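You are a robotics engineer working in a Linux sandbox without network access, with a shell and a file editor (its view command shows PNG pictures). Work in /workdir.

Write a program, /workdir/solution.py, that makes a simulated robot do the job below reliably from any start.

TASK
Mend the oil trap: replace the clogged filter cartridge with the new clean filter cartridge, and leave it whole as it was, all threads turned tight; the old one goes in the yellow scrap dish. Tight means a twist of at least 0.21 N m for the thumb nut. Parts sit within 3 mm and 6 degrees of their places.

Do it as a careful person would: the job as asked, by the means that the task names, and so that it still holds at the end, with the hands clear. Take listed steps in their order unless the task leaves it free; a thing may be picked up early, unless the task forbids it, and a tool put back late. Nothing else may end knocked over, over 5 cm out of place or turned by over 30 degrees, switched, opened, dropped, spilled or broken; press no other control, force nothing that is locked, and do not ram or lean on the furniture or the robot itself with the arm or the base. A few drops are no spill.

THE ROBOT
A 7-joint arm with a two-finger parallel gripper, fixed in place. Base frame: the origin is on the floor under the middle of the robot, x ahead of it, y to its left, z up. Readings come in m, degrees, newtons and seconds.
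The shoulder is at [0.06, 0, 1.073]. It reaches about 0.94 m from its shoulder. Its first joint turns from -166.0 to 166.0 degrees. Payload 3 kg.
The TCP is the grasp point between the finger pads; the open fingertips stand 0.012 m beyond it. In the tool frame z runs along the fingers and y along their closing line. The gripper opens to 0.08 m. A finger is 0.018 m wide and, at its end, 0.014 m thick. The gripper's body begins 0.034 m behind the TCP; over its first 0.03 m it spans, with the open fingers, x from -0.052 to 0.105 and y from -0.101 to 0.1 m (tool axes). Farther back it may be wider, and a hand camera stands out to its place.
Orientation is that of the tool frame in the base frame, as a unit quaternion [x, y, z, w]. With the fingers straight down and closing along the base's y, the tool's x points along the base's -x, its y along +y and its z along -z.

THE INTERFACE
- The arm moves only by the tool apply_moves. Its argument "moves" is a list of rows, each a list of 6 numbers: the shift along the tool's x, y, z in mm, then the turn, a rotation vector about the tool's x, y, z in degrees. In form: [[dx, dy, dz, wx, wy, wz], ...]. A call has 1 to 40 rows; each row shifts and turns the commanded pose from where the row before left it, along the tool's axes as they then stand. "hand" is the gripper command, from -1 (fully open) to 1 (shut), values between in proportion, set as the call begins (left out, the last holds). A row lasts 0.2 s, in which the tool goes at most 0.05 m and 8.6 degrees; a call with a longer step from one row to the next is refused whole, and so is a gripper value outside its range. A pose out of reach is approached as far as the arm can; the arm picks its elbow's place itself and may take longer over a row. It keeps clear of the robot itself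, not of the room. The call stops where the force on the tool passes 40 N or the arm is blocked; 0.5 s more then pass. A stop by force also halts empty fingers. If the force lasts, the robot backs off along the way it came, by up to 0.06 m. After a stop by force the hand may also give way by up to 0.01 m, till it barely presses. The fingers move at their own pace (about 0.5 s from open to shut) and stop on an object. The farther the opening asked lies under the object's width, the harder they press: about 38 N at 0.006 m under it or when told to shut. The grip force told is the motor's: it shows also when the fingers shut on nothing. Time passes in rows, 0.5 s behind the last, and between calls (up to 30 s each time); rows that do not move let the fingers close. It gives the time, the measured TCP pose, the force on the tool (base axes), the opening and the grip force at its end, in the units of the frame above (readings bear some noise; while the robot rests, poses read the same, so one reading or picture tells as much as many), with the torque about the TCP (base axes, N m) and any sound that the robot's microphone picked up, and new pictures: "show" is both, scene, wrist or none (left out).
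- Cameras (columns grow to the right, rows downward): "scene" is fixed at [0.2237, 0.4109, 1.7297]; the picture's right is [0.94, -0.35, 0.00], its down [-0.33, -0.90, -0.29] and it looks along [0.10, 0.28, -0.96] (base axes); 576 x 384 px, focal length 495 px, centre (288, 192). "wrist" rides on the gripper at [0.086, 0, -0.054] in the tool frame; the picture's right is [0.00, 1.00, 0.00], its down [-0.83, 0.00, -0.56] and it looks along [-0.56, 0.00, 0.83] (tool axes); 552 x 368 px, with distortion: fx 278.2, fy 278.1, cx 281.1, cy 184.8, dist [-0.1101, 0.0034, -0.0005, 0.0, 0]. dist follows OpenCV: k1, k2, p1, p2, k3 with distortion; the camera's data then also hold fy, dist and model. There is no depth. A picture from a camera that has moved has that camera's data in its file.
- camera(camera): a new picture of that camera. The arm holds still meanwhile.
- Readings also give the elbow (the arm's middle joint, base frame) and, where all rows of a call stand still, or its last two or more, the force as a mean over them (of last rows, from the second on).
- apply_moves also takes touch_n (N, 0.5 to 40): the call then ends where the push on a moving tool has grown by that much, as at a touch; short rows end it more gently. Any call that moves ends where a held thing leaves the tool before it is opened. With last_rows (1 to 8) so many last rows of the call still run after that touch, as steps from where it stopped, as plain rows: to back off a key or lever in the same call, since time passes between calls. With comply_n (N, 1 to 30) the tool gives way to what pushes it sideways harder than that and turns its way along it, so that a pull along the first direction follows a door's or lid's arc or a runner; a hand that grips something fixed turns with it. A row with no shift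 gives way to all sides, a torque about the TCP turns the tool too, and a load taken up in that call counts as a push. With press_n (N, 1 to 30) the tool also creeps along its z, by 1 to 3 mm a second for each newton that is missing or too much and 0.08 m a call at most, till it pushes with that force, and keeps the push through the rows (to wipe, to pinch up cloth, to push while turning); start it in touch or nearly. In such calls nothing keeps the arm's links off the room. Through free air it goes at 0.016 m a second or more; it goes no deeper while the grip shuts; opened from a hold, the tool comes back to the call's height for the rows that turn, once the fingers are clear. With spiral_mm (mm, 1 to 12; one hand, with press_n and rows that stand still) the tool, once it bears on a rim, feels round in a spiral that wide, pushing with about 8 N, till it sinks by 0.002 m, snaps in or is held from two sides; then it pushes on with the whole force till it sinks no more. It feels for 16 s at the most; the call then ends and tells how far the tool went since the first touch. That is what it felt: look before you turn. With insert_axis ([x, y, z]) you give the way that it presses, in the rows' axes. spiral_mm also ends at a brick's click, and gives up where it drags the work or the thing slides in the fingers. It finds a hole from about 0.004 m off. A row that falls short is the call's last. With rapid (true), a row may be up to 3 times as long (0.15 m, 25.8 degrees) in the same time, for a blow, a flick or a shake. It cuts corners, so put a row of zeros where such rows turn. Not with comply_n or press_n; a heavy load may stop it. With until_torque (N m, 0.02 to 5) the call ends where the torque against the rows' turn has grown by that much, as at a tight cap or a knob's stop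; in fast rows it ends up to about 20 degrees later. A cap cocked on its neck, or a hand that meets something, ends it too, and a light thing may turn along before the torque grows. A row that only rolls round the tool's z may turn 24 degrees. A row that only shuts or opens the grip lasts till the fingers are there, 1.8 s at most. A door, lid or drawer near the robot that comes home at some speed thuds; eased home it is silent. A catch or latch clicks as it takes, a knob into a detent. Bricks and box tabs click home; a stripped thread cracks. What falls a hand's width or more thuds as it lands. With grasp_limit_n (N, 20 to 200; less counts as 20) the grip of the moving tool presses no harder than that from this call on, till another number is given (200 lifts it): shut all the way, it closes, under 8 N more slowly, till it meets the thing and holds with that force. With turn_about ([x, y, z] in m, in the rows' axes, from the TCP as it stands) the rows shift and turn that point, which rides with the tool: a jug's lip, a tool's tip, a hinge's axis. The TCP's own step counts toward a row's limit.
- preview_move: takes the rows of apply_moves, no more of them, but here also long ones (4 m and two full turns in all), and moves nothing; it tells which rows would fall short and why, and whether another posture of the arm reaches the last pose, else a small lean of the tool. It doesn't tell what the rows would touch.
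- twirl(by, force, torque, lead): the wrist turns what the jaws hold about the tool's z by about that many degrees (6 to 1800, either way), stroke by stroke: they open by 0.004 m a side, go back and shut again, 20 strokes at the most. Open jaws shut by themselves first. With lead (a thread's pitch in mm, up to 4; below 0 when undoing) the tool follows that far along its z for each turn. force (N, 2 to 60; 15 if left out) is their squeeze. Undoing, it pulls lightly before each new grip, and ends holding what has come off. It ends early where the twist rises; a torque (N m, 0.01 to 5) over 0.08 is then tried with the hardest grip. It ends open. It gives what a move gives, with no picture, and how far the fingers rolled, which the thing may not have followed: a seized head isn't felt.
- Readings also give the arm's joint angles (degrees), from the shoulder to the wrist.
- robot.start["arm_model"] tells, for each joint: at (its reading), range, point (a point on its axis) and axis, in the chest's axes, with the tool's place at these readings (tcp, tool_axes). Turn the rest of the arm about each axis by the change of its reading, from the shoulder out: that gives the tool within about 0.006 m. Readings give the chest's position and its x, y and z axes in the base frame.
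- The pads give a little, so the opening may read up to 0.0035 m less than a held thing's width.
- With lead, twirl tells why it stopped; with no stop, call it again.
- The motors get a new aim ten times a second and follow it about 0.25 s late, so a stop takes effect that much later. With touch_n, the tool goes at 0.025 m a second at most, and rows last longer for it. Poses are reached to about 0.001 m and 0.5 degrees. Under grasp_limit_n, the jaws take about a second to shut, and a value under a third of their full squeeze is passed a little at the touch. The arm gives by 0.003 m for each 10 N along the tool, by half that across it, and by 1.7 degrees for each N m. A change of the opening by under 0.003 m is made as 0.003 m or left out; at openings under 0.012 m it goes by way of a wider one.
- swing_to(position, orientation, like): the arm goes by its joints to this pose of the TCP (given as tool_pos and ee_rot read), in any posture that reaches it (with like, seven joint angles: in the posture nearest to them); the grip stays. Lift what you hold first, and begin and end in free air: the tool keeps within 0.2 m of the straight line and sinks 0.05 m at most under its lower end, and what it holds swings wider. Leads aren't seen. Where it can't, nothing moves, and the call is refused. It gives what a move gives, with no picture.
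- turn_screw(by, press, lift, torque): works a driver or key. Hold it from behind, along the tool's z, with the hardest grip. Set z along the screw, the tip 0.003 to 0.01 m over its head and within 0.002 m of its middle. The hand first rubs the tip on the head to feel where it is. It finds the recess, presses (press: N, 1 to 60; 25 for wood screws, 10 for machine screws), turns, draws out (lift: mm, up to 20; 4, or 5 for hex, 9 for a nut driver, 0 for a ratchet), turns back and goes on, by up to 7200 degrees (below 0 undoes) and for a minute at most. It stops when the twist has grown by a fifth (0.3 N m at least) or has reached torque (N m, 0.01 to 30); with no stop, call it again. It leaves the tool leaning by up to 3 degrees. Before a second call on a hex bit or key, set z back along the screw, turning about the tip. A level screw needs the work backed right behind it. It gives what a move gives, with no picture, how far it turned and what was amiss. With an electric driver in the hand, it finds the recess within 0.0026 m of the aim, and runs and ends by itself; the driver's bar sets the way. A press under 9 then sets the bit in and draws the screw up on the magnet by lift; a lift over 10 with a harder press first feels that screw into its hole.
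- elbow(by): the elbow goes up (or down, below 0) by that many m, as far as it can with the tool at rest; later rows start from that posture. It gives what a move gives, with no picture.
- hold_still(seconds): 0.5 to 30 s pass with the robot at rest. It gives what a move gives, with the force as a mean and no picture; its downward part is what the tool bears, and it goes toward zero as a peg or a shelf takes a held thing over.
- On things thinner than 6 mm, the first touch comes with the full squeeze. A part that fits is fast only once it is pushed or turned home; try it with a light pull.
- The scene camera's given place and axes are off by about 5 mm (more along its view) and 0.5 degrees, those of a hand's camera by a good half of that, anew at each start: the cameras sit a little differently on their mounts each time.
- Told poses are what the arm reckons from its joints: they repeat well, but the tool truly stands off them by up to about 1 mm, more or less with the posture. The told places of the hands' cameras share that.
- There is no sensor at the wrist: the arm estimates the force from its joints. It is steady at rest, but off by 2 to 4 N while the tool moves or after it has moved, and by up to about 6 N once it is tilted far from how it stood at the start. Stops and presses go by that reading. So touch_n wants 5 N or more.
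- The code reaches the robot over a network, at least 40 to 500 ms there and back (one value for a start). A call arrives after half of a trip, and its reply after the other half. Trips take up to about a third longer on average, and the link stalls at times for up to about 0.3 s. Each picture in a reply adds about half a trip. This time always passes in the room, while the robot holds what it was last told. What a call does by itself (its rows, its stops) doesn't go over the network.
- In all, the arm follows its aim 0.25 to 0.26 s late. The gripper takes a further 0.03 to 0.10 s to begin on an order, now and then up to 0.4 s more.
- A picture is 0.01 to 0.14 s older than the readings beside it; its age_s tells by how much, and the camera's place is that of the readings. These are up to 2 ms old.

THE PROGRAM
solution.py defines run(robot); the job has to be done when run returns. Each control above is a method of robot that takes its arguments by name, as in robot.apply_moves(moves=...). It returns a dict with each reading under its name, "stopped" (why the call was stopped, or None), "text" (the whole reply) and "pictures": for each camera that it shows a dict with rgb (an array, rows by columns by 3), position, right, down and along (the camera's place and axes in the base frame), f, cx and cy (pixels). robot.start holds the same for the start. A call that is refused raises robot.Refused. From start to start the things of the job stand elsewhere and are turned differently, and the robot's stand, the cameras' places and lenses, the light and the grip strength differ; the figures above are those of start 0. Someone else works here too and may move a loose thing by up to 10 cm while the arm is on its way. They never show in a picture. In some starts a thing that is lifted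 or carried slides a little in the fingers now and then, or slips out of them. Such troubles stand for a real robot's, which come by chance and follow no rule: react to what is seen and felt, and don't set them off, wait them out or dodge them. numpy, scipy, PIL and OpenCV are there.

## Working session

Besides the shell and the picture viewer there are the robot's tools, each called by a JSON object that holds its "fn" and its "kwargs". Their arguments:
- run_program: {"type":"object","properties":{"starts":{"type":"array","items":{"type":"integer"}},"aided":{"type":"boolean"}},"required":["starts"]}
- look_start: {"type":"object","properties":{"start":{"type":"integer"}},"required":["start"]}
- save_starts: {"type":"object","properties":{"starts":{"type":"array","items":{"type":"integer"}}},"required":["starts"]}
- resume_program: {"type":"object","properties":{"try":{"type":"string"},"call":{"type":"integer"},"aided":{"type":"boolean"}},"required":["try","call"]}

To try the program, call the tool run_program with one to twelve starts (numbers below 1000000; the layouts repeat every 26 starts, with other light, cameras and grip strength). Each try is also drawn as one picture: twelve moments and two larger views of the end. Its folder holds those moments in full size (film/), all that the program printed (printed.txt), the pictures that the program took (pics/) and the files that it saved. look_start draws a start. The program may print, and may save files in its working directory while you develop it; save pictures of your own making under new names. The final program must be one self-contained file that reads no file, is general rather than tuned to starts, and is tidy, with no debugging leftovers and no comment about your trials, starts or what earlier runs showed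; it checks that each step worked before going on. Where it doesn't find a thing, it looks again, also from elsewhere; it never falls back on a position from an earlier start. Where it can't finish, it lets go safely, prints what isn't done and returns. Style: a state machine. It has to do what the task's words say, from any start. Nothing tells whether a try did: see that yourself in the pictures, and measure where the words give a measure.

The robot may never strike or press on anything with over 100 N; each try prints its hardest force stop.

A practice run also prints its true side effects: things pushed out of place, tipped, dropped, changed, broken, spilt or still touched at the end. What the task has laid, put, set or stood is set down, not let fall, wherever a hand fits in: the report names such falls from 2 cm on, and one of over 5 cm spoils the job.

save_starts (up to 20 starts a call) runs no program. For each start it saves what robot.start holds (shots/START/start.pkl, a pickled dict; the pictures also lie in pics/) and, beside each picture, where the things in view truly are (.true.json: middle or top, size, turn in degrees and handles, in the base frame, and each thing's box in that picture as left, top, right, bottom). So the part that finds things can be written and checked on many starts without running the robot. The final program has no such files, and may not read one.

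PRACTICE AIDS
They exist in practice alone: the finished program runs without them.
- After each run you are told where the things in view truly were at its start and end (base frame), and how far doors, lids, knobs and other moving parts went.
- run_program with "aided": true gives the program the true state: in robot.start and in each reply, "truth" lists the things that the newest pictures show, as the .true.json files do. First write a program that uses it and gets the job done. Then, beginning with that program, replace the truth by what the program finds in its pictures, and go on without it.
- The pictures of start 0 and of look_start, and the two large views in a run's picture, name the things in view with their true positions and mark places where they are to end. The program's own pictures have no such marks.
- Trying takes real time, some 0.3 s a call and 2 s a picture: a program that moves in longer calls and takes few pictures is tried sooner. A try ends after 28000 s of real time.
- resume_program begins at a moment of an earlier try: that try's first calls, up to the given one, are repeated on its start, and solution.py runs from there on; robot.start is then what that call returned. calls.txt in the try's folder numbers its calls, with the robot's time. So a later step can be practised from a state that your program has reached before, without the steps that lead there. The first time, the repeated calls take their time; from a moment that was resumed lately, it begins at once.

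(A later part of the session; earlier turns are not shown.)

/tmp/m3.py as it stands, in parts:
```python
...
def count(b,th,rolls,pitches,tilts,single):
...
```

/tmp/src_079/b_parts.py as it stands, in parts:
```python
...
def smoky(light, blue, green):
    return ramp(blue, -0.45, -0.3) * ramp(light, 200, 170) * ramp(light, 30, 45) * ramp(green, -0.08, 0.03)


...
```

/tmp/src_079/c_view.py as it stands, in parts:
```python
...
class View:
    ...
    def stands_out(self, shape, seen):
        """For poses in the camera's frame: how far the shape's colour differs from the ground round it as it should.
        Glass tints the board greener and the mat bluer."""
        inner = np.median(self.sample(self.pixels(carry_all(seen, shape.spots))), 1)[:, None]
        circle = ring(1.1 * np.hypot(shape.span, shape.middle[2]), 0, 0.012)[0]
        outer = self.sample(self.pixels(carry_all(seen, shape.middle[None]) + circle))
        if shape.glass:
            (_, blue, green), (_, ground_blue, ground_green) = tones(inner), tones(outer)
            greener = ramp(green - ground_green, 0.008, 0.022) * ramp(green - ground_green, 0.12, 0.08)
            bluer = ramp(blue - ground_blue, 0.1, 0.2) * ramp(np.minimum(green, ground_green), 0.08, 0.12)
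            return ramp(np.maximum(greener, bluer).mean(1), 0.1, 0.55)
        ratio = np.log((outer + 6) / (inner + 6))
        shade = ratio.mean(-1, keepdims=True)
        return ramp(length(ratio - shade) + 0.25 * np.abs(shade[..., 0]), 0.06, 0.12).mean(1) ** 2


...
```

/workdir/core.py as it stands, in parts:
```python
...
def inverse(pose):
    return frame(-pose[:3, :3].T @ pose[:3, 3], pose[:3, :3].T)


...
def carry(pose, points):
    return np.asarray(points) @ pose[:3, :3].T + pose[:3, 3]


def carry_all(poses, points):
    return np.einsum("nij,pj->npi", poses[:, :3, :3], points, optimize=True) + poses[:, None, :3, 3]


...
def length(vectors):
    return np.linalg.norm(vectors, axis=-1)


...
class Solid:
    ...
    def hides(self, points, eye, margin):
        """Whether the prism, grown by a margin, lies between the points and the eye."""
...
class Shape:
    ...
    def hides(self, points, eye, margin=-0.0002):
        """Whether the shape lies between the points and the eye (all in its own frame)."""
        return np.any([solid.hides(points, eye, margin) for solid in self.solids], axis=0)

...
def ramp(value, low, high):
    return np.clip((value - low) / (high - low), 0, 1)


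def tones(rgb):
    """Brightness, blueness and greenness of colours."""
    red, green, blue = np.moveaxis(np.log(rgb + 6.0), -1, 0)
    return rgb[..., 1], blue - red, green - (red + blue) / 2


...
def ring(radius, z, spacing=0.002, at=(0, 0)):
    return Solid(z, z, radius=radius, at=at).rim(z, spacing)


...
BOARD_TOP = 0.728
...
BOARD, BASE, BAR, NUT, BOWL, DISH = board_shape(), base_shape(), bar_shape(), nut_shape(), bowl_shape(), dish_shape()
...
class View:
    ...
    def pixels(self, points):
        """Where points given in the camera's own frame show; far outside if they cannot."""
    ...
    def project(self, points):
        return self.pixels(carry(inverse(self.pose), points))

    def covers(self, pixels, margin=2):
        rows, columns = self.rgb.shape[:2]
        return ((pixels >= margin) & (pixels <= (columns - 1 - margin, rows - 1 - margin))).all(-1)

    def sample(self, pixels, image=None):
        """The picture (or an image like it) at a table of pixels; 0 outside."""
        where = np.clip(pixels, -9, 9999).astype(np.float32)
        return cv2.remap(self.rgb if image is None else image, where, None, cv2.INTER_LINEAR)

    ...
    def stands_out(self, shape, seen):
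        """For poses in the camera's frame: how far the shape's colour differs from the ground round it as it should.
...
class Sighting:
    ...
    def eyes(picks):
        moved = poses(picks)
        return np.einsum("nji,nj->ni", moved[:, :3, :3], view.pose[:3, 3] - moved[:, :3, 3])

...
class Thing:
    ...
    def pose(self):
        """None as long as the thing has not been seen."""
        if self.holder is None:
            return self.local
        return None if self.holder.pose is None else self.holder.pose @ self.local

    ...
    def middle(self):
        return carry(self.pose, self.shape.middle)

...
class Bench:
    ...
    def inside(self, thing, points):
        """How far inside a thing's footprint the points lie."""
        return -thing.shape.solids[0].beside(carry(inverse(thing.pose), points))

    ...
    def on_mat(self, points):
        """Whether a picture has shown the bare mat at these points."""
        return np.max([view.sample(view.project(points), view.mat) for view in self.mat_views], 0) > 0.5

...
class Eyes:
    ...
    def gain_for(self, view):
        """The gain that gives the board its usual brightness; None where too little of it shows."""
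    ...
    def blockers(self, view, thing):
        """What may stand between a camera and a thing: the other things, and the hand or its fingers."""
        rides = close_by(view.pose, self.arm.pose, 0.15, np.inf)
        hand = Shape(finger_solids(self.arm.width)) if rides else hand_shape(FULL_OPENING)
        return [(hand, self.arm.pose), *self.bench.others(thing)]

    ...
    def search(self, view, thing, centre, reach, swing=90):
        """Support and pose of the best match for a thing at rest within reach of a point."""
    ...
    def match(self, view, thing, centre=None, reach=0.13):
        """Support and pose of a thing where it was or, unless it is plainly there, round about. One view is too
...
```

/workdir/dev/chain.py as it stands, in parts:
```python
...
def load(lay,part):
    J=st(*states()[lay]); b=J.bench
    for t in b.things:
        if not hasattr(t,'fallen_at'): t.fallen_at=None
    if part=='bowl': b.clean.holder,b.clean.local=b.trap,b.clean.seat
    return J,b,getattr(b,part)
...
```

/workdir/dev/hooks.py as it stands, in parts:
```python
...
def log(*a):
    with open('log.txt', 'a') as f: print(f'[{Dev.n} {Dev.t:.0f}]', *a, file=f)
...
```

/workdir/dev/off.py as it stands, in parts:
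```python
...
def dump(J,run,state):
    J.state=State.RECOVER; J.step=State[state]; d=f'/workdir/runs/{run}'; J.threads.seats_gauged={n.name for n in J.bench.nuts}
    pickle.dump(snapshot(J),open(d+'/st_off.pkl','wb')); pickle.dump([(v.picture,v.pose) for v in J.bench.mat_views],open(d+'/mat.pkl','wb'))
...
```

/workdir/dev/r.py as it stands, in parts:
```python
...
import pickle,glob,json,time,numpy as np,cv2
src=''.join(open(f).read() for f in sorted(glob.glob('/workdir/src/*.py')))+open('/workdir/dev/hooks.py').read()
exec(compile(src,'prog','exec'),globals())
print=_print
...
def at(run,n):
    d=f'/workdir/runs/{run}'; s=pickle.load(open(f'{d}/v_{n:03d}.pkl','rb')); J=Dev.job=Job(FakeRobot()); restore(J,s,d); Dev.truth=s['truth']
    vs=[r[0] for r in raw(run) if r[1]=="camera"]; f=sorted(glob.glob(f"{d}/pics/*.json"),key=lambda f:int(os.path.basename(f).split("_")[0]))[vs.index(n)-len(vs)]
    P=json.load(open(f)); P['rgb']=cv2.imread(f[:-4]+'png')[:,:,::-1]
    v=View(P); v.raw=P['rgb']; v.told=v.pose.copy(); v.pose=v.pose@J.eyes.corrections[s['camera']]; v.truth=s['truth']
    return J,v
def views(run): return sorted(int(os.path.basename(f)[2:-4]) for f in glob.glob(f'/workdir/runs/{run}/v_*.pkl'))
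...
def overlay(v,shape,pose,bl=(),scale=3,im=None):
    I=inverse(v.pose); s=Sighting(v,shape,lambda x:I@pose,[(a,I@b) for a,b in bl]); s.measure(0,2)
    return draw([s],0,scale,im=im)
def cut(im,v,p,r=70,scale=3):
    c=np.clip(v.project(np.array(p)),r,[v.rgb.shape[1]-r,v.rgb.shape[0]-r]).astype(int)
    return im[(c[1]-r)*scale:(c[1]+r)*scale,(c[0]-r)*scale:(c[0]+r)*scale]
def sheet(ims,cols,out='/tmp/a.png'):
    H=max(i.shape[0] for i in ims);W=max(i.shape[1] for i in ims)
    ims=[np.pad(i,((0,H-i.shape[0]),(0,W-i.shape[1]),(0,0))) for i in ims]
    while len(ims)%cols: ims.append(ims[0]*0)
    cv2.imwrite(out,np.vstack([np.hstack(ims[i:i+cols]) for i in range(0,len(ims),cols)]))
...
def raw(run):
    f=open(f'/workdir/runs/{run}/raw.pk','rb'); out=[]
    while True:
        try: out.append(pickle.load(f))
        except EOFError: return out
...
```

```bash
cd /workdir && cat > /tmp/v.py <<'E'
from r import *
ims=[]
for n in (167,169,171,173,182,184):
    J,v=at('086_start356',n)
    v.gain=J.eyes.gain_for(v) or 1.0
    b=J.bench.bowl
    c=J.arm.pose[:3,3]-J.arm.pose[:3,0]*0.09
    s,p=J.eyes.match(v,b,np.r_[c[:2],BOARD_TOP],0.15)
    print(n,s,p[:3,3],v.gain)
    im=overlay(v,BOWL,p,scale=2)
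    cv2.putText(im,f'{n} {s:.2f}',(10,30),0,1,(0,0,255),2)
    ims.append(cv2.resize(im,None,fx=0.7,fy=0.7,interpolation=cv2.INTER_AREA))
sheet(ims,2)
E
cd dev && PYTHONPATH=/workdir/dev python3 /tmp/v.py
```

```text
Traceback (most recent call last):
  File "/tmp/v.py", line 1, in <module>
    from r import *
  File "/workdir/dev/r.py", line 3, in <module>
    import pickle,glob,json,time,numpy as np,cv2
ModuleNotFoundError: No module named 'cv2'
```

View /tmp/a.png

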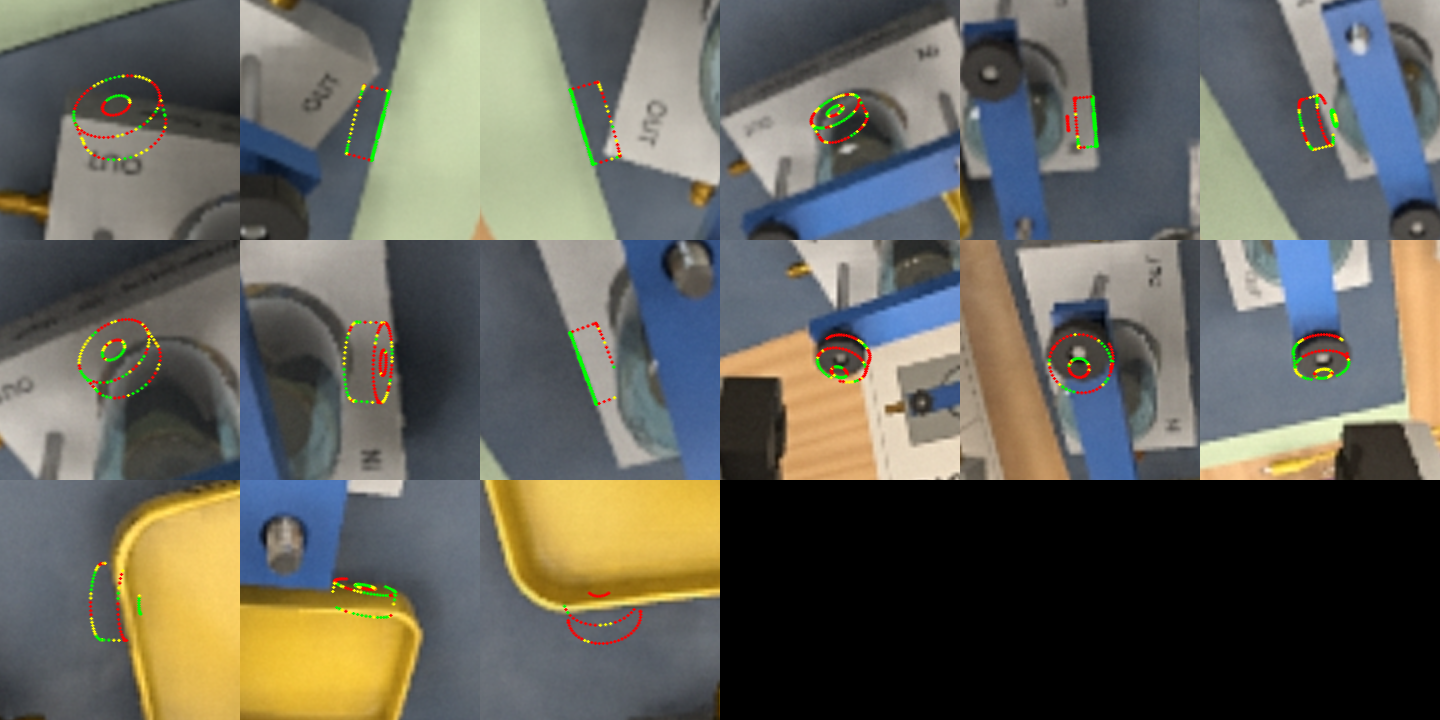

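```bash
cd /workdir && sed -i '1s/.*/import sys; sys.path.insert(0,"\/workdir\/dev")\nfrom r import */' /tmp/v.py && python3 /tmp/v.py
```

```text
167 1.2383537 [-0.01  0.79  0.76] 1.0
169 1.0556059 [0.   0.84 0.76] 1.0
171 0.8553097 [0.06 0.58 0.75] 1.0
173 1.6483833 [-0.07  0.59  0.75] 1.0
182 1.0102061 [0.36 0.56 0.76] 1.0
184 1.2164459886924792 [0.36 0.56 0.76] 1.0
```

View /tmp/a.png

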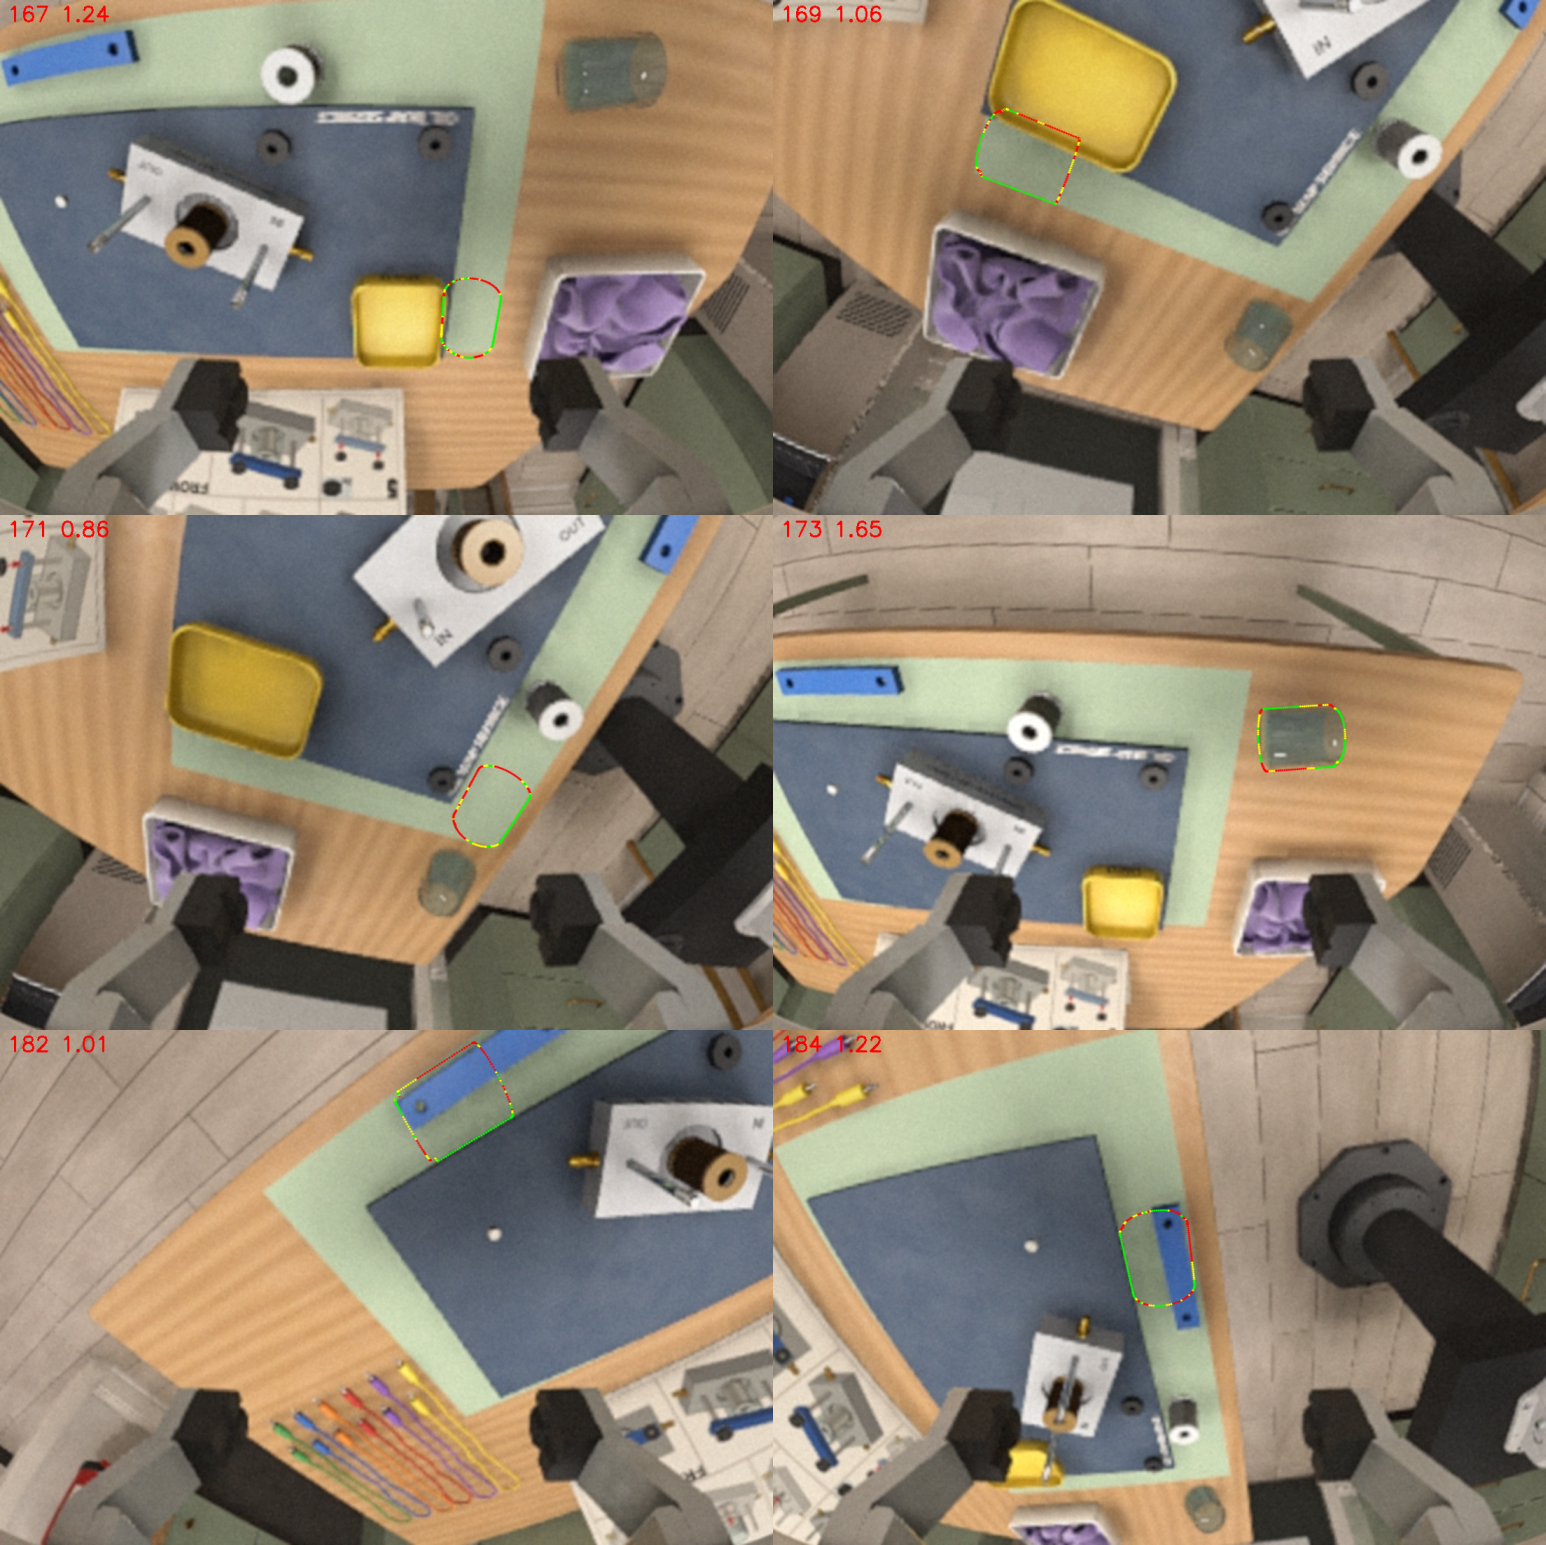

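```bash
cd /workdir && ls dev; nproc; free -g | head -2; for d in runs/*; do [ -d $d/pics ] && [ -f $d/raw.pk ] && echo -n "$(basename $d) "; done | fold -w 200 | tail -20; cat dev/sup.py | head -40
```

```text
__pycache__
bad_0.pk
bad_1.pk
chain.py
chain2.py
chain3.py
chain4.py
chain5.py
cmp.py
drop.py
drop2.py
drop3.py
ed.py
fk.py
flip.py
held.py
hooks.py
last.sh
lg
lg.py
lib.py
mc.py
mc_0.pk
mc_1.pk
mcb.py
mcf.py
mcl.py
mct.py
mem.py
mk.py
mkdrop.sh
mont.py
off.py
pk.py
plan.py
probe.py
probe_show.py
r.py
rel.pk
rock.py
slides.py
soft.py
sup.py
t.py
tight.py
tight2.py
tight3.py
tight4.py
tight5.py
tum.py
twirls.py
twirls2.py
2
               total        used        free      shared  buff/cache   available
Mem:               3           0           3           0           0           3
056_start331 058_start338 059_start345 060_start338 061_start348 061_start349 061_start350 061_start351 061_start352 061_start353 061_start354 061_start355 061_start356 061_start357 061_start358 061_s
tart359 062_start349 062_start350 062_start351 062_start352 062_start353 062_start354 062_start356 062_start359 063_start360 063_start361 063_start362 063_start363 063_start364 063_start365 063_start3
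66 063_start367 063_start368 063_start369 063_start370 063_start371 066_start387 067_start393 068_start400 068_start401 068_start402 068_start403 068_start404 068_start405 068_start406 068_start407 06
9_start408 069_start409 069_start410 069_start411 069_start412 069_start413 070_start24 070_start300 070_start307 070_start312 070_start314 070_start33 070_start331 070_start368 070_start387 070_start
388 070_start393 070_start403 071_start312 072_start312 073_start414 073_start415 073_start416 073_start417 073_start418 073_start419 074_start415 074_start416 074_start417 074_start418 074_start420 0
74_start442 076_start505 077_start19 077_start312 077_start323 077_start360 077_start363 077_start366 077_start401 077_start505 078_start0 078_start18 078_start2 078_start26 078_start4 078_start401 07
8_start48 078_start505 078_start52 078_start7 084_start524 084_start525 084_start526 084_start527 084_start528 084_start529 084_start530 084_start531 084_start532 084_start533 084_start534 084_start53
5 085_start368 085_start388 085_start516 085_start525 085_start526 085_start527 085_start528 085_start532 085_start533 085_start535 086_start312 086_start314 086_start331 086_start356 086_start360 086
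_start366 086_start368 086_start401 086_start505 086_start516 086_start527 086_start531 import glob,re,collections,sys
low=collections.defaultdict(list); held=collections.defaultdict(list)
for f in sorted(glob.glob('runs/'+sys.argv[1]+'*/log.txt')):
    L=[l for l in open(f) if '  .' not in l[:16] and '!!' not in l]
    for a,b in zip(L,L[1:]):
        m=re.match(r'\[(\d+) \d+\] spot (.*?) (\d\.\d\d) \[([\d., ]+)\]',a); n=re.match(r'\[(\d+) \d+\] clasp (.*?) w',b)
        if m and n and m[2]==n[2] and int(n[1])-int(m[1])==1: low[m[2].split()[-1]].append(max(map(float,m[4].split(','))))
    for a in L:
        m=re.match(r'\[(\d+) \d+\] see_held (.*?) (None|True|False) \[([\d., ]+)\]',a)
        if m: held[m[2].split()[-1]].append(max(map(float,m[4].split(','))))
for d in (low,held):
    for k,v in d.items(): v.sort(); print(k,len(v),v[:14],v[len(v)//2])
```

```bash
cd /workdir && cat > dev/bowlset.py <<'E'
"collects views that show the loose bowl where the program rightly thinks it is"
import sys; sys.path.insert(0,"/workdir/dev")
from r import *
out=[]
for d in sorted(glob.glob('/workdir/runs/*')):
    run=os.path.basename(d)
    if not (os.path.isdir(d+'/pics') and os.path.exists(d+'/raw.pk')): continue
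    for n in views(run):
        s=pickle.load(open(f'{d}/v_{n:03d}.pkl','rb'))
        b=s['things']['bowl']; ts=[t for t in s['truth'] if t['name']=='trap bowl']
        if s['camera']!='wrist' or b['holder'] is not None or not ts: continue
        m=carry(b['local'],BOWL.middle); err=length(m-ts[0]['centre'])
        out.append(dict(run=run,n=n,pose=b['local'],err=err,true=ts[0],z=s['arm']['pose'][2,3],fallen=b['fallen_at'] is not None))
    raw.cache_clear()
pickle.dump(out,open('/tmp/bowlset.pk','wb'))
print(len(out),sum(o['err']<0.004 for o in out),sum(o['fallen'] for o in out),sum(o['z']>0.95 for o in out),sum(o['true']['tilt']>45 for o in out))
E
python3 dev/bowlset.py
```

```text
1045 947 131 104 170
```

```bash
cd /workdir && cat > /tmp/b1.py <<'E'
import sys; sys.path.insert(0,"/workdir/dev")
from r import *
S=pickle.load(open('/tmp/bowlset.pk','rb')); R=[]; last=None
for o in S:
    if o['err']>0.004: continue
    if o['run']!=last: raw.cache_clear(); last=o['run']
    try: J,v=at(o['run'],o['n'])
    except Exception as e: continue
    v.gain=J.eyes.gain_for(v) or 1.0
    pts=carry(o['pose'],BOWL.spots); px=v.project(pts)
    if not v.covers(px).all(): continue
    if any(sh.hides(carry(inverse(p),pts),carry(inverse(p),v.pose[:3,3])).any() for sh,p in J.eyes.blockers(v,J.bench.bowl)): continue
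    cols=v.sample(px[None])[0]
    eye=v.pose[:3,3]; g=pts+(pts-eye)*((BOARD_TOP-pts[:,2])/(pts[:,2]-eye[2]))[:,None]
    onb=(J.bench.inside(J.bench.board,g)>0).mean()
    g[:,2]-=0.008
    onm=(J.bench.on_mat(g[None])[0]&(J.bench.inside(J.bench.board,g)<0)).mean() if J.bench.mat_views else 0
    m=v.mat>0.9
    mat=np.median(v.rgb[m],0) if m.sum()>300 else np.full(3,np.nan)
    seen=inverse(v.pose)@o['pose'][None]
    circle = ring(1.1 * np.hypot(BOWL.span, BOWL.middle[2]), 0, 0.012)[0]
    outer = v.sample(v.pixels(carry_all(seen, BOWL.middle[None]) + circle))[0]
    R.append(dict(o,cols=cols,outer=outer,onb=onb,onm=onm,mat=mat,gain=v.gain,so=v.stands_out(BOWL,seen)[0]))
pickle.dump(R,open('/tmp/b1.pk','wb')); print(len(R))
E
python3 /tmp/b1.py; cat > /tmp/b2.py <<'E'
import sys; sys.path.insert(0,"/workdir/dev")
from r import *
R=pickle.load(open('/tmp/b1.pk','rb'))
P=lambda a: np.nanpercentile(a,[0,2,10,50,90,98,100]).round(3).tolist()
for name,sel in (('board',lambda r:r['onb']>0.8),('mat',lambda r:r['onm']>0.7),('wood',lambda r:r['onm']+r['onb']<0.4),('mixed',lambda r:r['onb']<=.8 and r['onm']<=.7 and r['onm']+r['onb']>=.4)):
    rs=[r for r in R if sel(r)]; print(name,len(rs))
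    if not rs: continue
    inn=np.array([np.median(r['cols'],0)*r['gain'] for r in rs]); mat=np.array([r['mat']*r['gain'] for r in rs])
    l,b,g=tones(inn); ml,mb,mg=tones(mat)
    print('  light',P(l),'\n  blue',P(b),'\n  green',P(g),'\n  l/mat',P(l/ml),'\n  b-mat',P(b-mb),'\n  so',P([r['so'] for r in rs]))
    print('  MAT light',P(ml),'blue',P(mb),'green',P(mg))
E
python3 /tmp/b2.py
```

```text
487
board 393
  light [63.784, 68.987, 74.009, 87.649, 100.971, 107.444, 114.233] 
  blue [0.015, 0.054, 0.086, 0.15, 0.292, 0.369, 0.415] 
  green [-0.003, 0.006, 0.021, 0.042, 0.067, 0.08, 0.097] 
  l/mat [0.365, 0.396, 0.419, 0.482, 0.56, 0.725, 0.797] 
  b-mat [0.226, 0.267, 0.289, 0.325, 0.394, 0.43, 0.462] 
  so [0.651, 0.81, 1.0, 1.0, 1.0, 1.0, 1.0]
  MAT light [110.767, 130.429, 147.706, 180.979, 210.278, 230.007, 252.536] blue [-0.266, -0.247, -0.23, -0.179, -0.066, -0.02, 0.033] green [0.097, 0.101, 0.11, 0.129, 0.151, 0.157, 0.16]
mat 0
wood 9
  light [101.87, 102.285, 103.945, 108.692, 114.84, 118.227, 119.074] 
  blue [-0.291, -0.291, -0.291, -0.264, -0.056, -0.046, -0.044] 
  green [0.079, 0.082, 0.095, 0.11, 0.13, 0.13, 0.13] 
  l/mat [0.577, 0.578, 0.584, 0.696, 0.729, 0.73, 0.73] 
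  b-mat [-0.119, -0.119, -0.117, -0.091, 0.139, 0.145, 0.147] 
  so [1.0, 1.0, 1.0, 1.0, 1.0, 1.0, 1.0]
  MAT light [143.53, 143.989, 145.826, 171.04, 187.459, 192.821, 194.161] blue [-0.195, -0.195, -0.195, -0.174, -0.172, -0.171, -0.171] green [0.143, 0.143, 0.143, 0.147, 0.15, 0.15, 0.151]
mixed 85
  light [64.354, 65.897, 72.366, 97.731, 116.27, 123.542, 138.147] 
  blue [-0.138, -0.08, -0.066, 0.123, 0.223, 0.316, 0.376] 
  green [0.003, 0.02, 0.039, 0.091, 0.147, 0.183, 0.19] 
  l/mat [0.391, 0.42, 0.432, 0.563, 0.722, 0.785, 0.854] 
  b-mat [0.038, 0.091, 0.12, 0.269, 0.371, 0.411, 0.453] 
  so [0.051, 0.102, 0.651, 0.968, 1.0, 1.0, 1.0]
  MAT light [117.077, 126.785, 144.26, 167.079, 197.705, 215.66, 226.739] blue [-0.228, -0.222, -0.21, -0.17, -0.082, -0.008, 0.038] green [0.068, 0.096, 0.104, 0.133, 0.151, 0.154, 0.158]
```

```bash
cd /workdir && cat > /tmp/b3.py <<'E'
import sys; sys.path.insert(0,"/workdir/dev")
from r import *
R=pickle.load(open('/tmp/b1.pk','rb'))
P=lambda a: np.nanpercentile(a,[0,1,2,5,10,50]).round(2).tolist()
def mk(l0,l1,bmax):
    return lambda light,blue,green: ramp(blue, -0.45, -0.3)*ramp(blue,bmax+0.1,bmax) * ramp(light, l0, l1) * ramp(light, 30, 45) * ramp(green, -0.08, 0.03)
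for args in ((200,170,9),(160,140,.5),(150,130,.5),(145,125,.45)):
    f=mk(*args)
    a=np.array([f(*tones(r['cols']*r['gain'])).mean() for r in R]); m=np.array([f(*tones(r['mat']*r['gain'])) for r in R])
    print(args,P(a),'mat passes',np.nanmean(m>0.3).round(2),np.nanmean(m>0.7).round(2))
f=mk(150,130,.5)
for r in R:
    a=f(*tones(r['cols']*r['gain'])).mean()
    if a<0.7: print(r['run'],r['n'],round(a,2),r['gain'],r['mat'],np.median(r['cols'],0),r['onb'],r['onm'])
print(sorted({(r['run'],int(r['mat'][1]*r['gain']),r['n']) for r in R if r['mat'][1]*r['gain']<140}))
E
python3 /tmp/b3.py
```

```text
(200, 170, 9) [0.7, 0.74, 0.76, 0.82, 0.88, 0.98] mat passes 0.69 0.51
(160, 140, 0.5) [0.65, 0.69, 0.73, 0.78, 0.84, 0.96] mat passes 0.17 0.1
(150, 130, 0.5) [0.52, 0.62, 0.66, 0.73, 0.8, 0.96] mat passes 0.08 0.03
(145, 125, 0.45) [0.47, 0.58, 0.59, 0.7, 0.78, 0.95] mat passes 0.05 0.02
068_start402 249 0.69 1.0 [214.21 231.63 201.23] [ 89.17 103.1  115.67] 1.0 0.0
070_start312 214 0.67 1.0 [172.42 182.07 156.93] [74.73 85.99 97.65] 1.0 0.0
070_start314 167 0.54 1.0 [182.23 192.33 154.95] [100.81 122.02 109.76] 0.5 0.5
073_start418 192 0.66 1.0 [197.58 207.85 166.13] [ 91.25 109.64 108.56] 0.4166666666666667 0.4166666666666667
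073_start419 201 0.69 1.0 [178.36 180.68 146.47] [76.12 79.44 82.72] 1.0 0.0
074_start418 194 0.65 1.0 [197.86 208.2  166.03] [ 91.18 111.91 104.03] 0.5 0.5
084_start527 169 0.58 0.9713135957717896 [209.09 212.38 166.38] [105.8  120.59 104.75] 0.5 0.4166666666666667
084_start528 156 0.6 1.0 [133.99 157.   139.35] [ 90.63 116.55 105.46] 0.5 0.5
084_start528 176 0.65 1.0 [113.48 117.08  94.35] [ 75.64 100.01 101.87] 0.5 0.5
084_start528 179 0.68 1.0 [136.57 153.39 133.75] [ 98.48 118.74 102.81] 0.3333333333333333 0.4583333333333333
084_start528 185 0.65 1.0 [132.52 151.55 134.95] [ 82.37 104.34 100.72] 0.5 0.5
086_start314 201 0.52 0.9381775856018066 [184.39 194.87 157.53] [124.46 147.25 119.21] 0.4166666666666667 0.4166666666666667
086_start314 207 0.68 0.8475127816200256 [207.04 218.09 174.05] [104.16 129.22 120.19] 0.5 0.4583333333333333
086_start516 176 0.66 1.0 [172.43 193.37 164.78] [69.72 88.25 97.49] 0.5833333333333334 0.25
086_start516 200 0.59 1.0 [163.92 184.38 158.39] [ 96.18 113.93 109.3 ] 0.5 0.4166666666666667
086_start527 205 0.62 1.0 [223.58 226.74 176.83] [85.04 97.39 98.68] 0.6666666666666666 0.3333333333333333
[('061_start348', 112, 172), ('063_start363', 127, 161), ('063_start363', 139, 167), ('063_start366', 139, 198), ('068_start402', 134, 253), ('068_start406', 131, 224), ('070_start33', 117, 171), ('073_start414', 125, 214), ('073_start414', 130, 258), ('073_start415', 134, 166), ('074_start415', 110, 258), ('074_start415', 112, 197), ('074_start415', 138, 159), ('074_start416', 135, 285), ('074_start416', 136, 262), ('074_start417', 110, 284), ('074_start417', 125, 204), ('074_start418', 130, 223), ('074_start418', 135, 207), ('074_start418', 136, 325), ('074_start420', 128, 228), ('074_start420', 138, 256), ('074_start420', 139, 272), ('084_start528',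 117, 176), ('086_start368', 138, 182)]
```

```bash
cd /workdir && cp -r src /tmp/src_086 && cat dev/ed.py && python3 - <<'E'
import re
def sub(f,a,b):
    s=open(f).read(); assert s.count(a)==1,(f,a,s.count(a)); open(f,'w').write(s.replace(a,b))
sub('src/b_parts.py',"""    return ramp(blue, -0.45, -0.3) * ramp(light, 200, 170) * ramp(light, 30, 45) * ramp(green, -0.08, 0.03)
""","""    return ramp(blue, -0.45, -0.3) * ramp(blue, 0.6, 0.5) * ramp(light, 150, 130) * ramp(light, 30, 45) \\
        * ramp(green, -0.08, 0.03)
""")
sub('src/c_view.py',"""        inner = np.median(self.sample(self.pixels(carry_all(seen, shape.spots))), 1)[:, None]
""","""        colours = self.sample(self.pixels(carry_all(seen, shape.spots)))
        inner = np.median(colours, 1)[:, None]
""")
sub('src/c_view.py',"""            return ramp(np.maximum(greener, bluer).mean(1), 0.1, 0.55)
""","""            tinted = shape.paint(*tones(colours * self.gain))
            return ramp(np.maximum(greener, bluer).mean(1), 0.1, 0.55) * ramp(tinted.mean(1), 0.25, 0.55)
""")
E
cat > dev/bowltest.py <<'E'
"wide search for the bowl in high views: true hits and false hits, for a source folder"
import sys; sys.path.insert(0,"/workdir/dev")
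import glob as _g
_o=_g.glob
_g.glob=lambda p,**k:_o(p.replace('/workdir/src',sys.argv[1]),**k)
from r import *
S=pickle.load(open('/tmp/bowlset.pk','rb')); R=[]
rng=np.random.default_rng(1)
S=[o for o in S if o['z']>0.95 or rng.random()<0.08]
for o in S:
    try: J,v=at(o['run'],o['n'])
    except Exception: continue
    v.gain=J.eyes.gain_for(v) or 1.0
    b=J.bench.bowl; b.fallen_at=b.pose
    ray=v.pose[:3,2]; c=v.pose[:3,3]+ray*(BOARD_TOP-v.pose[2,3])/ray[2]+0.06*J.arm.pose[:3,0]*(1,1,0)
    t=np.array(o['true']['centre'])
    s,p=J.eyes.search(v,b,c,0.15); e=9 if p is None else length(carry(p,BOWL.middle)-t)
    vis=v.covers(v.project(t),40)
    s2,p2=J.eyes.search(v,b,t+(0.03,0.03,0),0.15) if vis else (0,None); e2=9 if p2 is None else length(carry(p2,BOWL.middle)-t)
    R.append((o['run'],o['n'],o['z'],s,e,vis,s2,e2)); raw.cache_clear()
pickle.dump(R,open(sys.argv[2],'wb'))
E
(python3 dev/bowltest.py /tmp/src_086 /tmp/bt_old.pk > /tmp/bt_old.log 2>&1 &) ; timeout 570 python3 dev/bowltest.py /workdir/src /tmp/bt_new.pk; ls -la /tmp/bt_*
```

```text
def sub(f,a,b,n=1):
    f='/workdir/'+(f if '.' in f else 'src/'+f+'.py'); s=open(f).read(); assert s.count(a)>=1,(f,a); assert n==0 or s.count(a)==1,('many',f,a); open(f,'w').write(s.replace(a,b))
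def between(f,a,b,new):
    "replace from the start of a up to (not including) b; b=None: to the end"
    f='/workdir/'+(f if '.' in f else 'src/'+f+'.py'); s=open(f).read(); assert s.count(a)==1,(f,a,s.count(a)); i=s.index(a); j=len(s) if b is None else s.index(b,i+1); open(f,'w').write(s[:i]+new+s[j:])
-rw-r--r-- 1 agent agent 15088 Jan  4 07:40 /tmp/bt_new.pk
-rw-r--r-- 1 agent agent     0 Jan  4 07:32 /tmp/bt_old.log
```

```bash
cd /workdir && while [ ! -f /tmp/bt_old.pk ]; do sleep 5; done; cat > /tmp/b4.py <<'E'
import pickle,numpy as np,sys
A,B=(pickle.load(open(f,'rb')) for f in ('/tmp/bt_old.pk','/tmp/bt_new.pk'))
for R in (A,B):
    print(len(R),'false',sum(r[3]>=.6 and r[4]>.02 for r in R),'visible',sum(r[5] for r in R),'hit',sum(r[6]>=.6 and r[7]<.02 for r in R),'false2',sum(r[6]>=.6 and r[7]>.02 for r in R))
for a,b in zip(A,B):
    if (b[3]>=.6 and b[4]>.02) or b[5] and not (b[6]>=.6 and b[7]<.02): print(a[0],a[1],round(a[2],2),np.round(a[3:],2),np.round(b[3:],2))
E
python3 /tmp/b4.py
```

```text
175 false 45 visible 104 hit 78 false2 5
175 false 17 visible 104 hit 80 false2 4
061_start356 187 0.76 [0.69 0.28 0.   0.   9.  ] [0.77 0.25 0.   0.   9.  ]
063_start371 192 0.82 [0.82 0.24 0.   0.   9.  ] [0.82 0.24 0.   0.   9.  ]
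068_start403 260 1.01 [0.68 0.21 1.   0.65 0.14] [0.59 0.14 1.   0.59 0.14]
068_start406 220 1.01 [0.71 0.15 1.   0.76 0.12] [0.71 0.15 1.   0.7  0.15]
068_start407 216 1.01 [0.77 0.22 0.   0.   9.  ] [0.77 0.22 0.   0.   9.  ]
068_start407 218 1.01 [0.72 0.24 1.   1.03 0.01] [0.73 0.24 1.   1.03 0.01]
068_start407 242 0.77 [1.64 0.13 0.   0.   9.  ] [1.   0.13 0.   0.   9.  ]
070_start24 201 1.01 [0.89 0.34 0.   0.   9.  ] [0.79 0.34 0.   0.   9.  ]
070_start24 203 1.01 [0.69 0.35 1.   1.7  0.  ] [0.69 0.34 1.   1.7  0.  ]
070_start368 197 0.77 [0.84 0.24 0.   0.   9.  ] [0.9  0.24 0.   0.   9.  ]
073_start419 217 1.01 [0. 9. 1. 0. 9.] [0.36 0.04 1.   0.   9.  ]
073_start419 219 1.01 [0. 9. 1. 0. 9.] [0. 9. 1. 0. 9.]
073_start419 221 1.01 [0.57 0.04 1.   0.56 0.04] [0.84 0.04 1.   0.94 0.04]
073_start419 223 1.01 [0.11 0.35 1.   0.54 0.04] [0.16 0.06 1.   0.54 0.04]
073_start419 225 1.01 [0.39 0.42 1.   0.59 0.04] [0.14 0.38 1.   0.89 0.04]
073_start419 227 1.01 [0. 9. 1. 0. 9.] [0. 9. 1. 0. 9.]
073_start419 240 1.01 [0. 9. 1. 0. 9.] [0.13 0.04 1.   0.28 0.04]
073_start419 242 1.01 [0. 9. 1. 0. 9.] [0. 9. 1. 0. 9.]
073_start419 244 1.01 [0.61 0.04 1.   0.58 0.04] [0.91 0.04 1.   0.58 0.04]
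073_start419 246 1.01 [0. 9. 1. 0. 9.] [0. 9. 1. 0. 9.]
073_start419 248 1.01 [0.   9.   1.   0.53 0.04] [0.21 0.3  1.   0.53 0.04]
073_start419 250 1.01 [0.39 0.42 1.   0.59 0.04] [0.06 0.36 1.   0.59 0.04]
073_start419 252 1.01 [0. 9. 1. 0. 9.] [0. 9. 1. 0. 9.]
073_start419 263 1.01 [0. 9. 1. 0. 9.] [0. 9. 1. 0. 9.]
073_start419 265 1.01 [0. 9. 1. 0. 9.] [0. 9. 1. 0. 9.]
073_start419 267 1.01 [0.63 0.04 1.   0.6  0.04] [0.87 0.04 1.   0.6  0.04]
073_start419 269 1.01 [0. 9. 1. 0. 9.] [0. 9. 1. 0. 9.]
073_start419 271 1.01 [0.08 0.34 1.   0.54 0.04] [0.02 0.07 1.   0.54 0.04]
073_start419 273 1.01 [0.53 0.42 1.   0.54 0.04] [0.07 0.41 1.   0.54 0.04]
073_start419 275 1.01 [0. 9. 1. 0. 9.] [0. 9. 1. 0. 9.]
074_start417 168 0.88 [0.19 0.27 1.   0.06 0.12] [0.17 0.27 1.   0.01 0.05]
074_start442 226 0.88 [0.99 0.19 1.   1.09 0.  ] [0.99 0.19 1.   1.09 0.  ]
084_start526 173 0.77 [0.62 0.2  0.   0.   9.  ] [0.62 0.2  0.   0.   9.  ]
084_start528 185 0.88 [0.68 0.26 1.   0.87 0.06] [0.62 0.05 1.   0.77 0.01]
084_start533 200 1.01 [1.08 0.04 1.   1.02 0.04] [1.08 0.04 1.   1.02 0.04]
086_start356 169 1.01 [1.05 0.31 1.   2.01 0.  ] [0.72 0.03 1.   2.01 0.  ]
```

```bash
cd /workdir && cat > /tmp/v.py <<'E'
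import sys; sys.path.insert(0,"/workdir/dev")
from r import *
ims=[]
for run,n in (('061_start356',187),('063_start371',192),('068_start406',220),('068_start407',216),('068_start407',242),('070_start24',201),('070_start368',197),('074_start442',226),('084_start533',200),('073_start419',221),('084_start528',185),('074_start417',168)):
    J,v=at(run,n)
    v.gain=J.eyes.gain_for(v) or 1.0
    b=J.bench.bowl; b.fallen_at=b.pose
    ray=v.pose[:3,2]; c=v.pose[:3,3]+ray*(BOARD_TOP-v.pose[2,3])/ray[2]+0.06*J.arm.pose[:3,0]*(1,1,0)
    s,p=J.eyes.search(v,b,c,0.15)
    im=cut(overlay(v,BOWL,p,scale=2),v,carry(p,BOWL.middle),90,2).copy()
    cv2.putText(im,f'{run[4:]} {n} {s:.2f}',(10,30),0,0.7,(0,0,255),2)
    ims.append(im)
sheet(ims,4)
E
python3 /tmp/v.py
```

```text
(no output)
```

View /tmp/a.png

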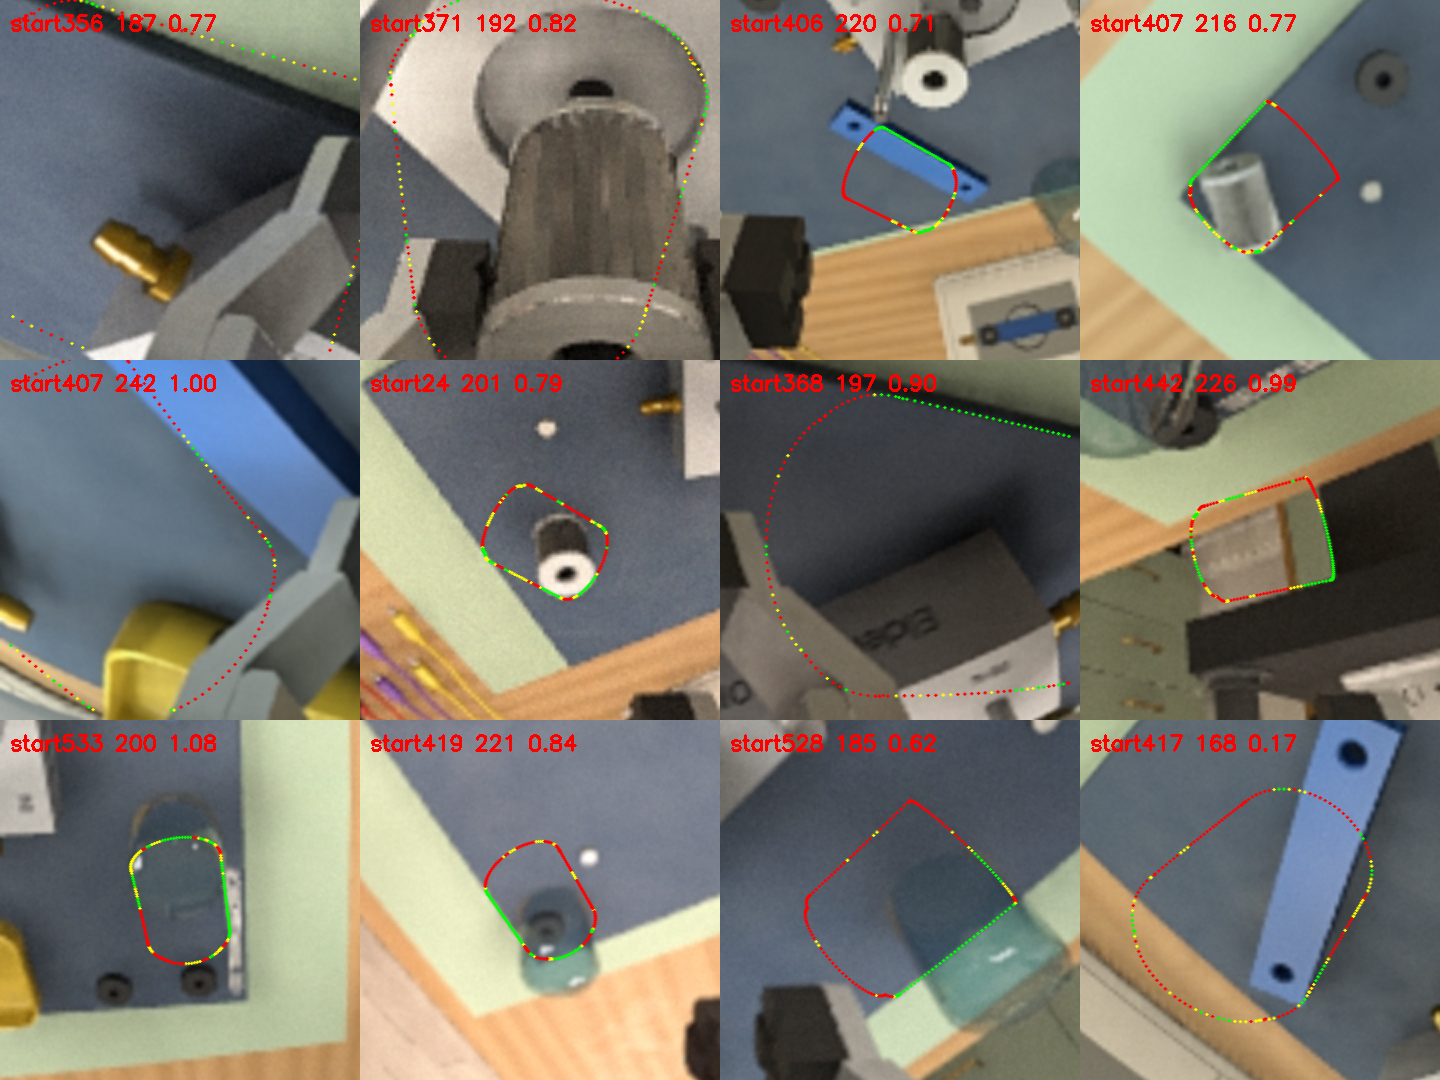

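```bash
cd /workdir && python3 - <<'E'
import glob,re
for f in sorted(glob.glob('runs/*/log.txt')):
    L=open(f).read().split('\n'); out=[]
    for i,l in enumerate(L):
        if 'PRINT' in l and 'missed' in l:
            m=[x for x in L[i-5:i] if "'hand': 1.0" in x]
            w=re.search(r'-> (\[.*?\]) F .* w ([\d.]+)',m[-1]) if m else None
            out.append((l.split('missed the ')[1][:-1][-9:],re.sub(r'\.\d*','',re.sub(' +',' ',w[1])) if w else '',w[2] if w else ''))
    if out: print(f[5:-8],'GAVEUP' if any('Not done' in l for l in L) else 'ok',out[:4],len(out))
E
grep -c missed runs/0{57,64,75,79}*/printed.txt | grep -v ":0"
```

```text
021_start1 GAVEUP [('bowl', '[646 415 779]', '0.0'), ('bowl', '[648 415 780]', '0.0'), ('bowl', '[647 414 780 ]', '0.0'), ('bowl', '[647 414 779]', '0.0')] 4
022_start0 GAVEUP [('clamp bar', '[398 576 740]', '0.0')] 1
024_start0 ok [('bowl', '[109 606 776]', '0.0')] 1
024_start15 ok [('cartridge', '[287 540 770]', '0.0')] 1
033_start27 ok [('bowl', '[716 105 776]', '0.0')] 1
033_start47 ok [('bowl', '[234 582 777]', '0.0')] 1
042_start33 GAVEUP [('bowl', '[418 512 765]', '0.0'), ('bowl', '[419 511 765]', '0.0'), ('bowl', '[463 512 765]', '0.0003'), ('bowl', '[463 512 765]', '0.0006')] 4
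048_start304 ok [('cartridge', '[378 628 770]', '0.0')] 1
086_start356 GAVEUP [('bowl', '[415 559 763]', '0.0'), ('bowl', '[416 559 763]', '0.0'), ('bowl', '[418 559 763]', '0.0'), ('bowl', '[417 558 763]', '0.0')] 7
runs/057_start337/printed.txt:1
runs/075_start509/printed.txt:1
runs/075_start510/printed.txt:1
runs/079_start512/printed.txt:1
runs/079_start514/printed.txt:1
```

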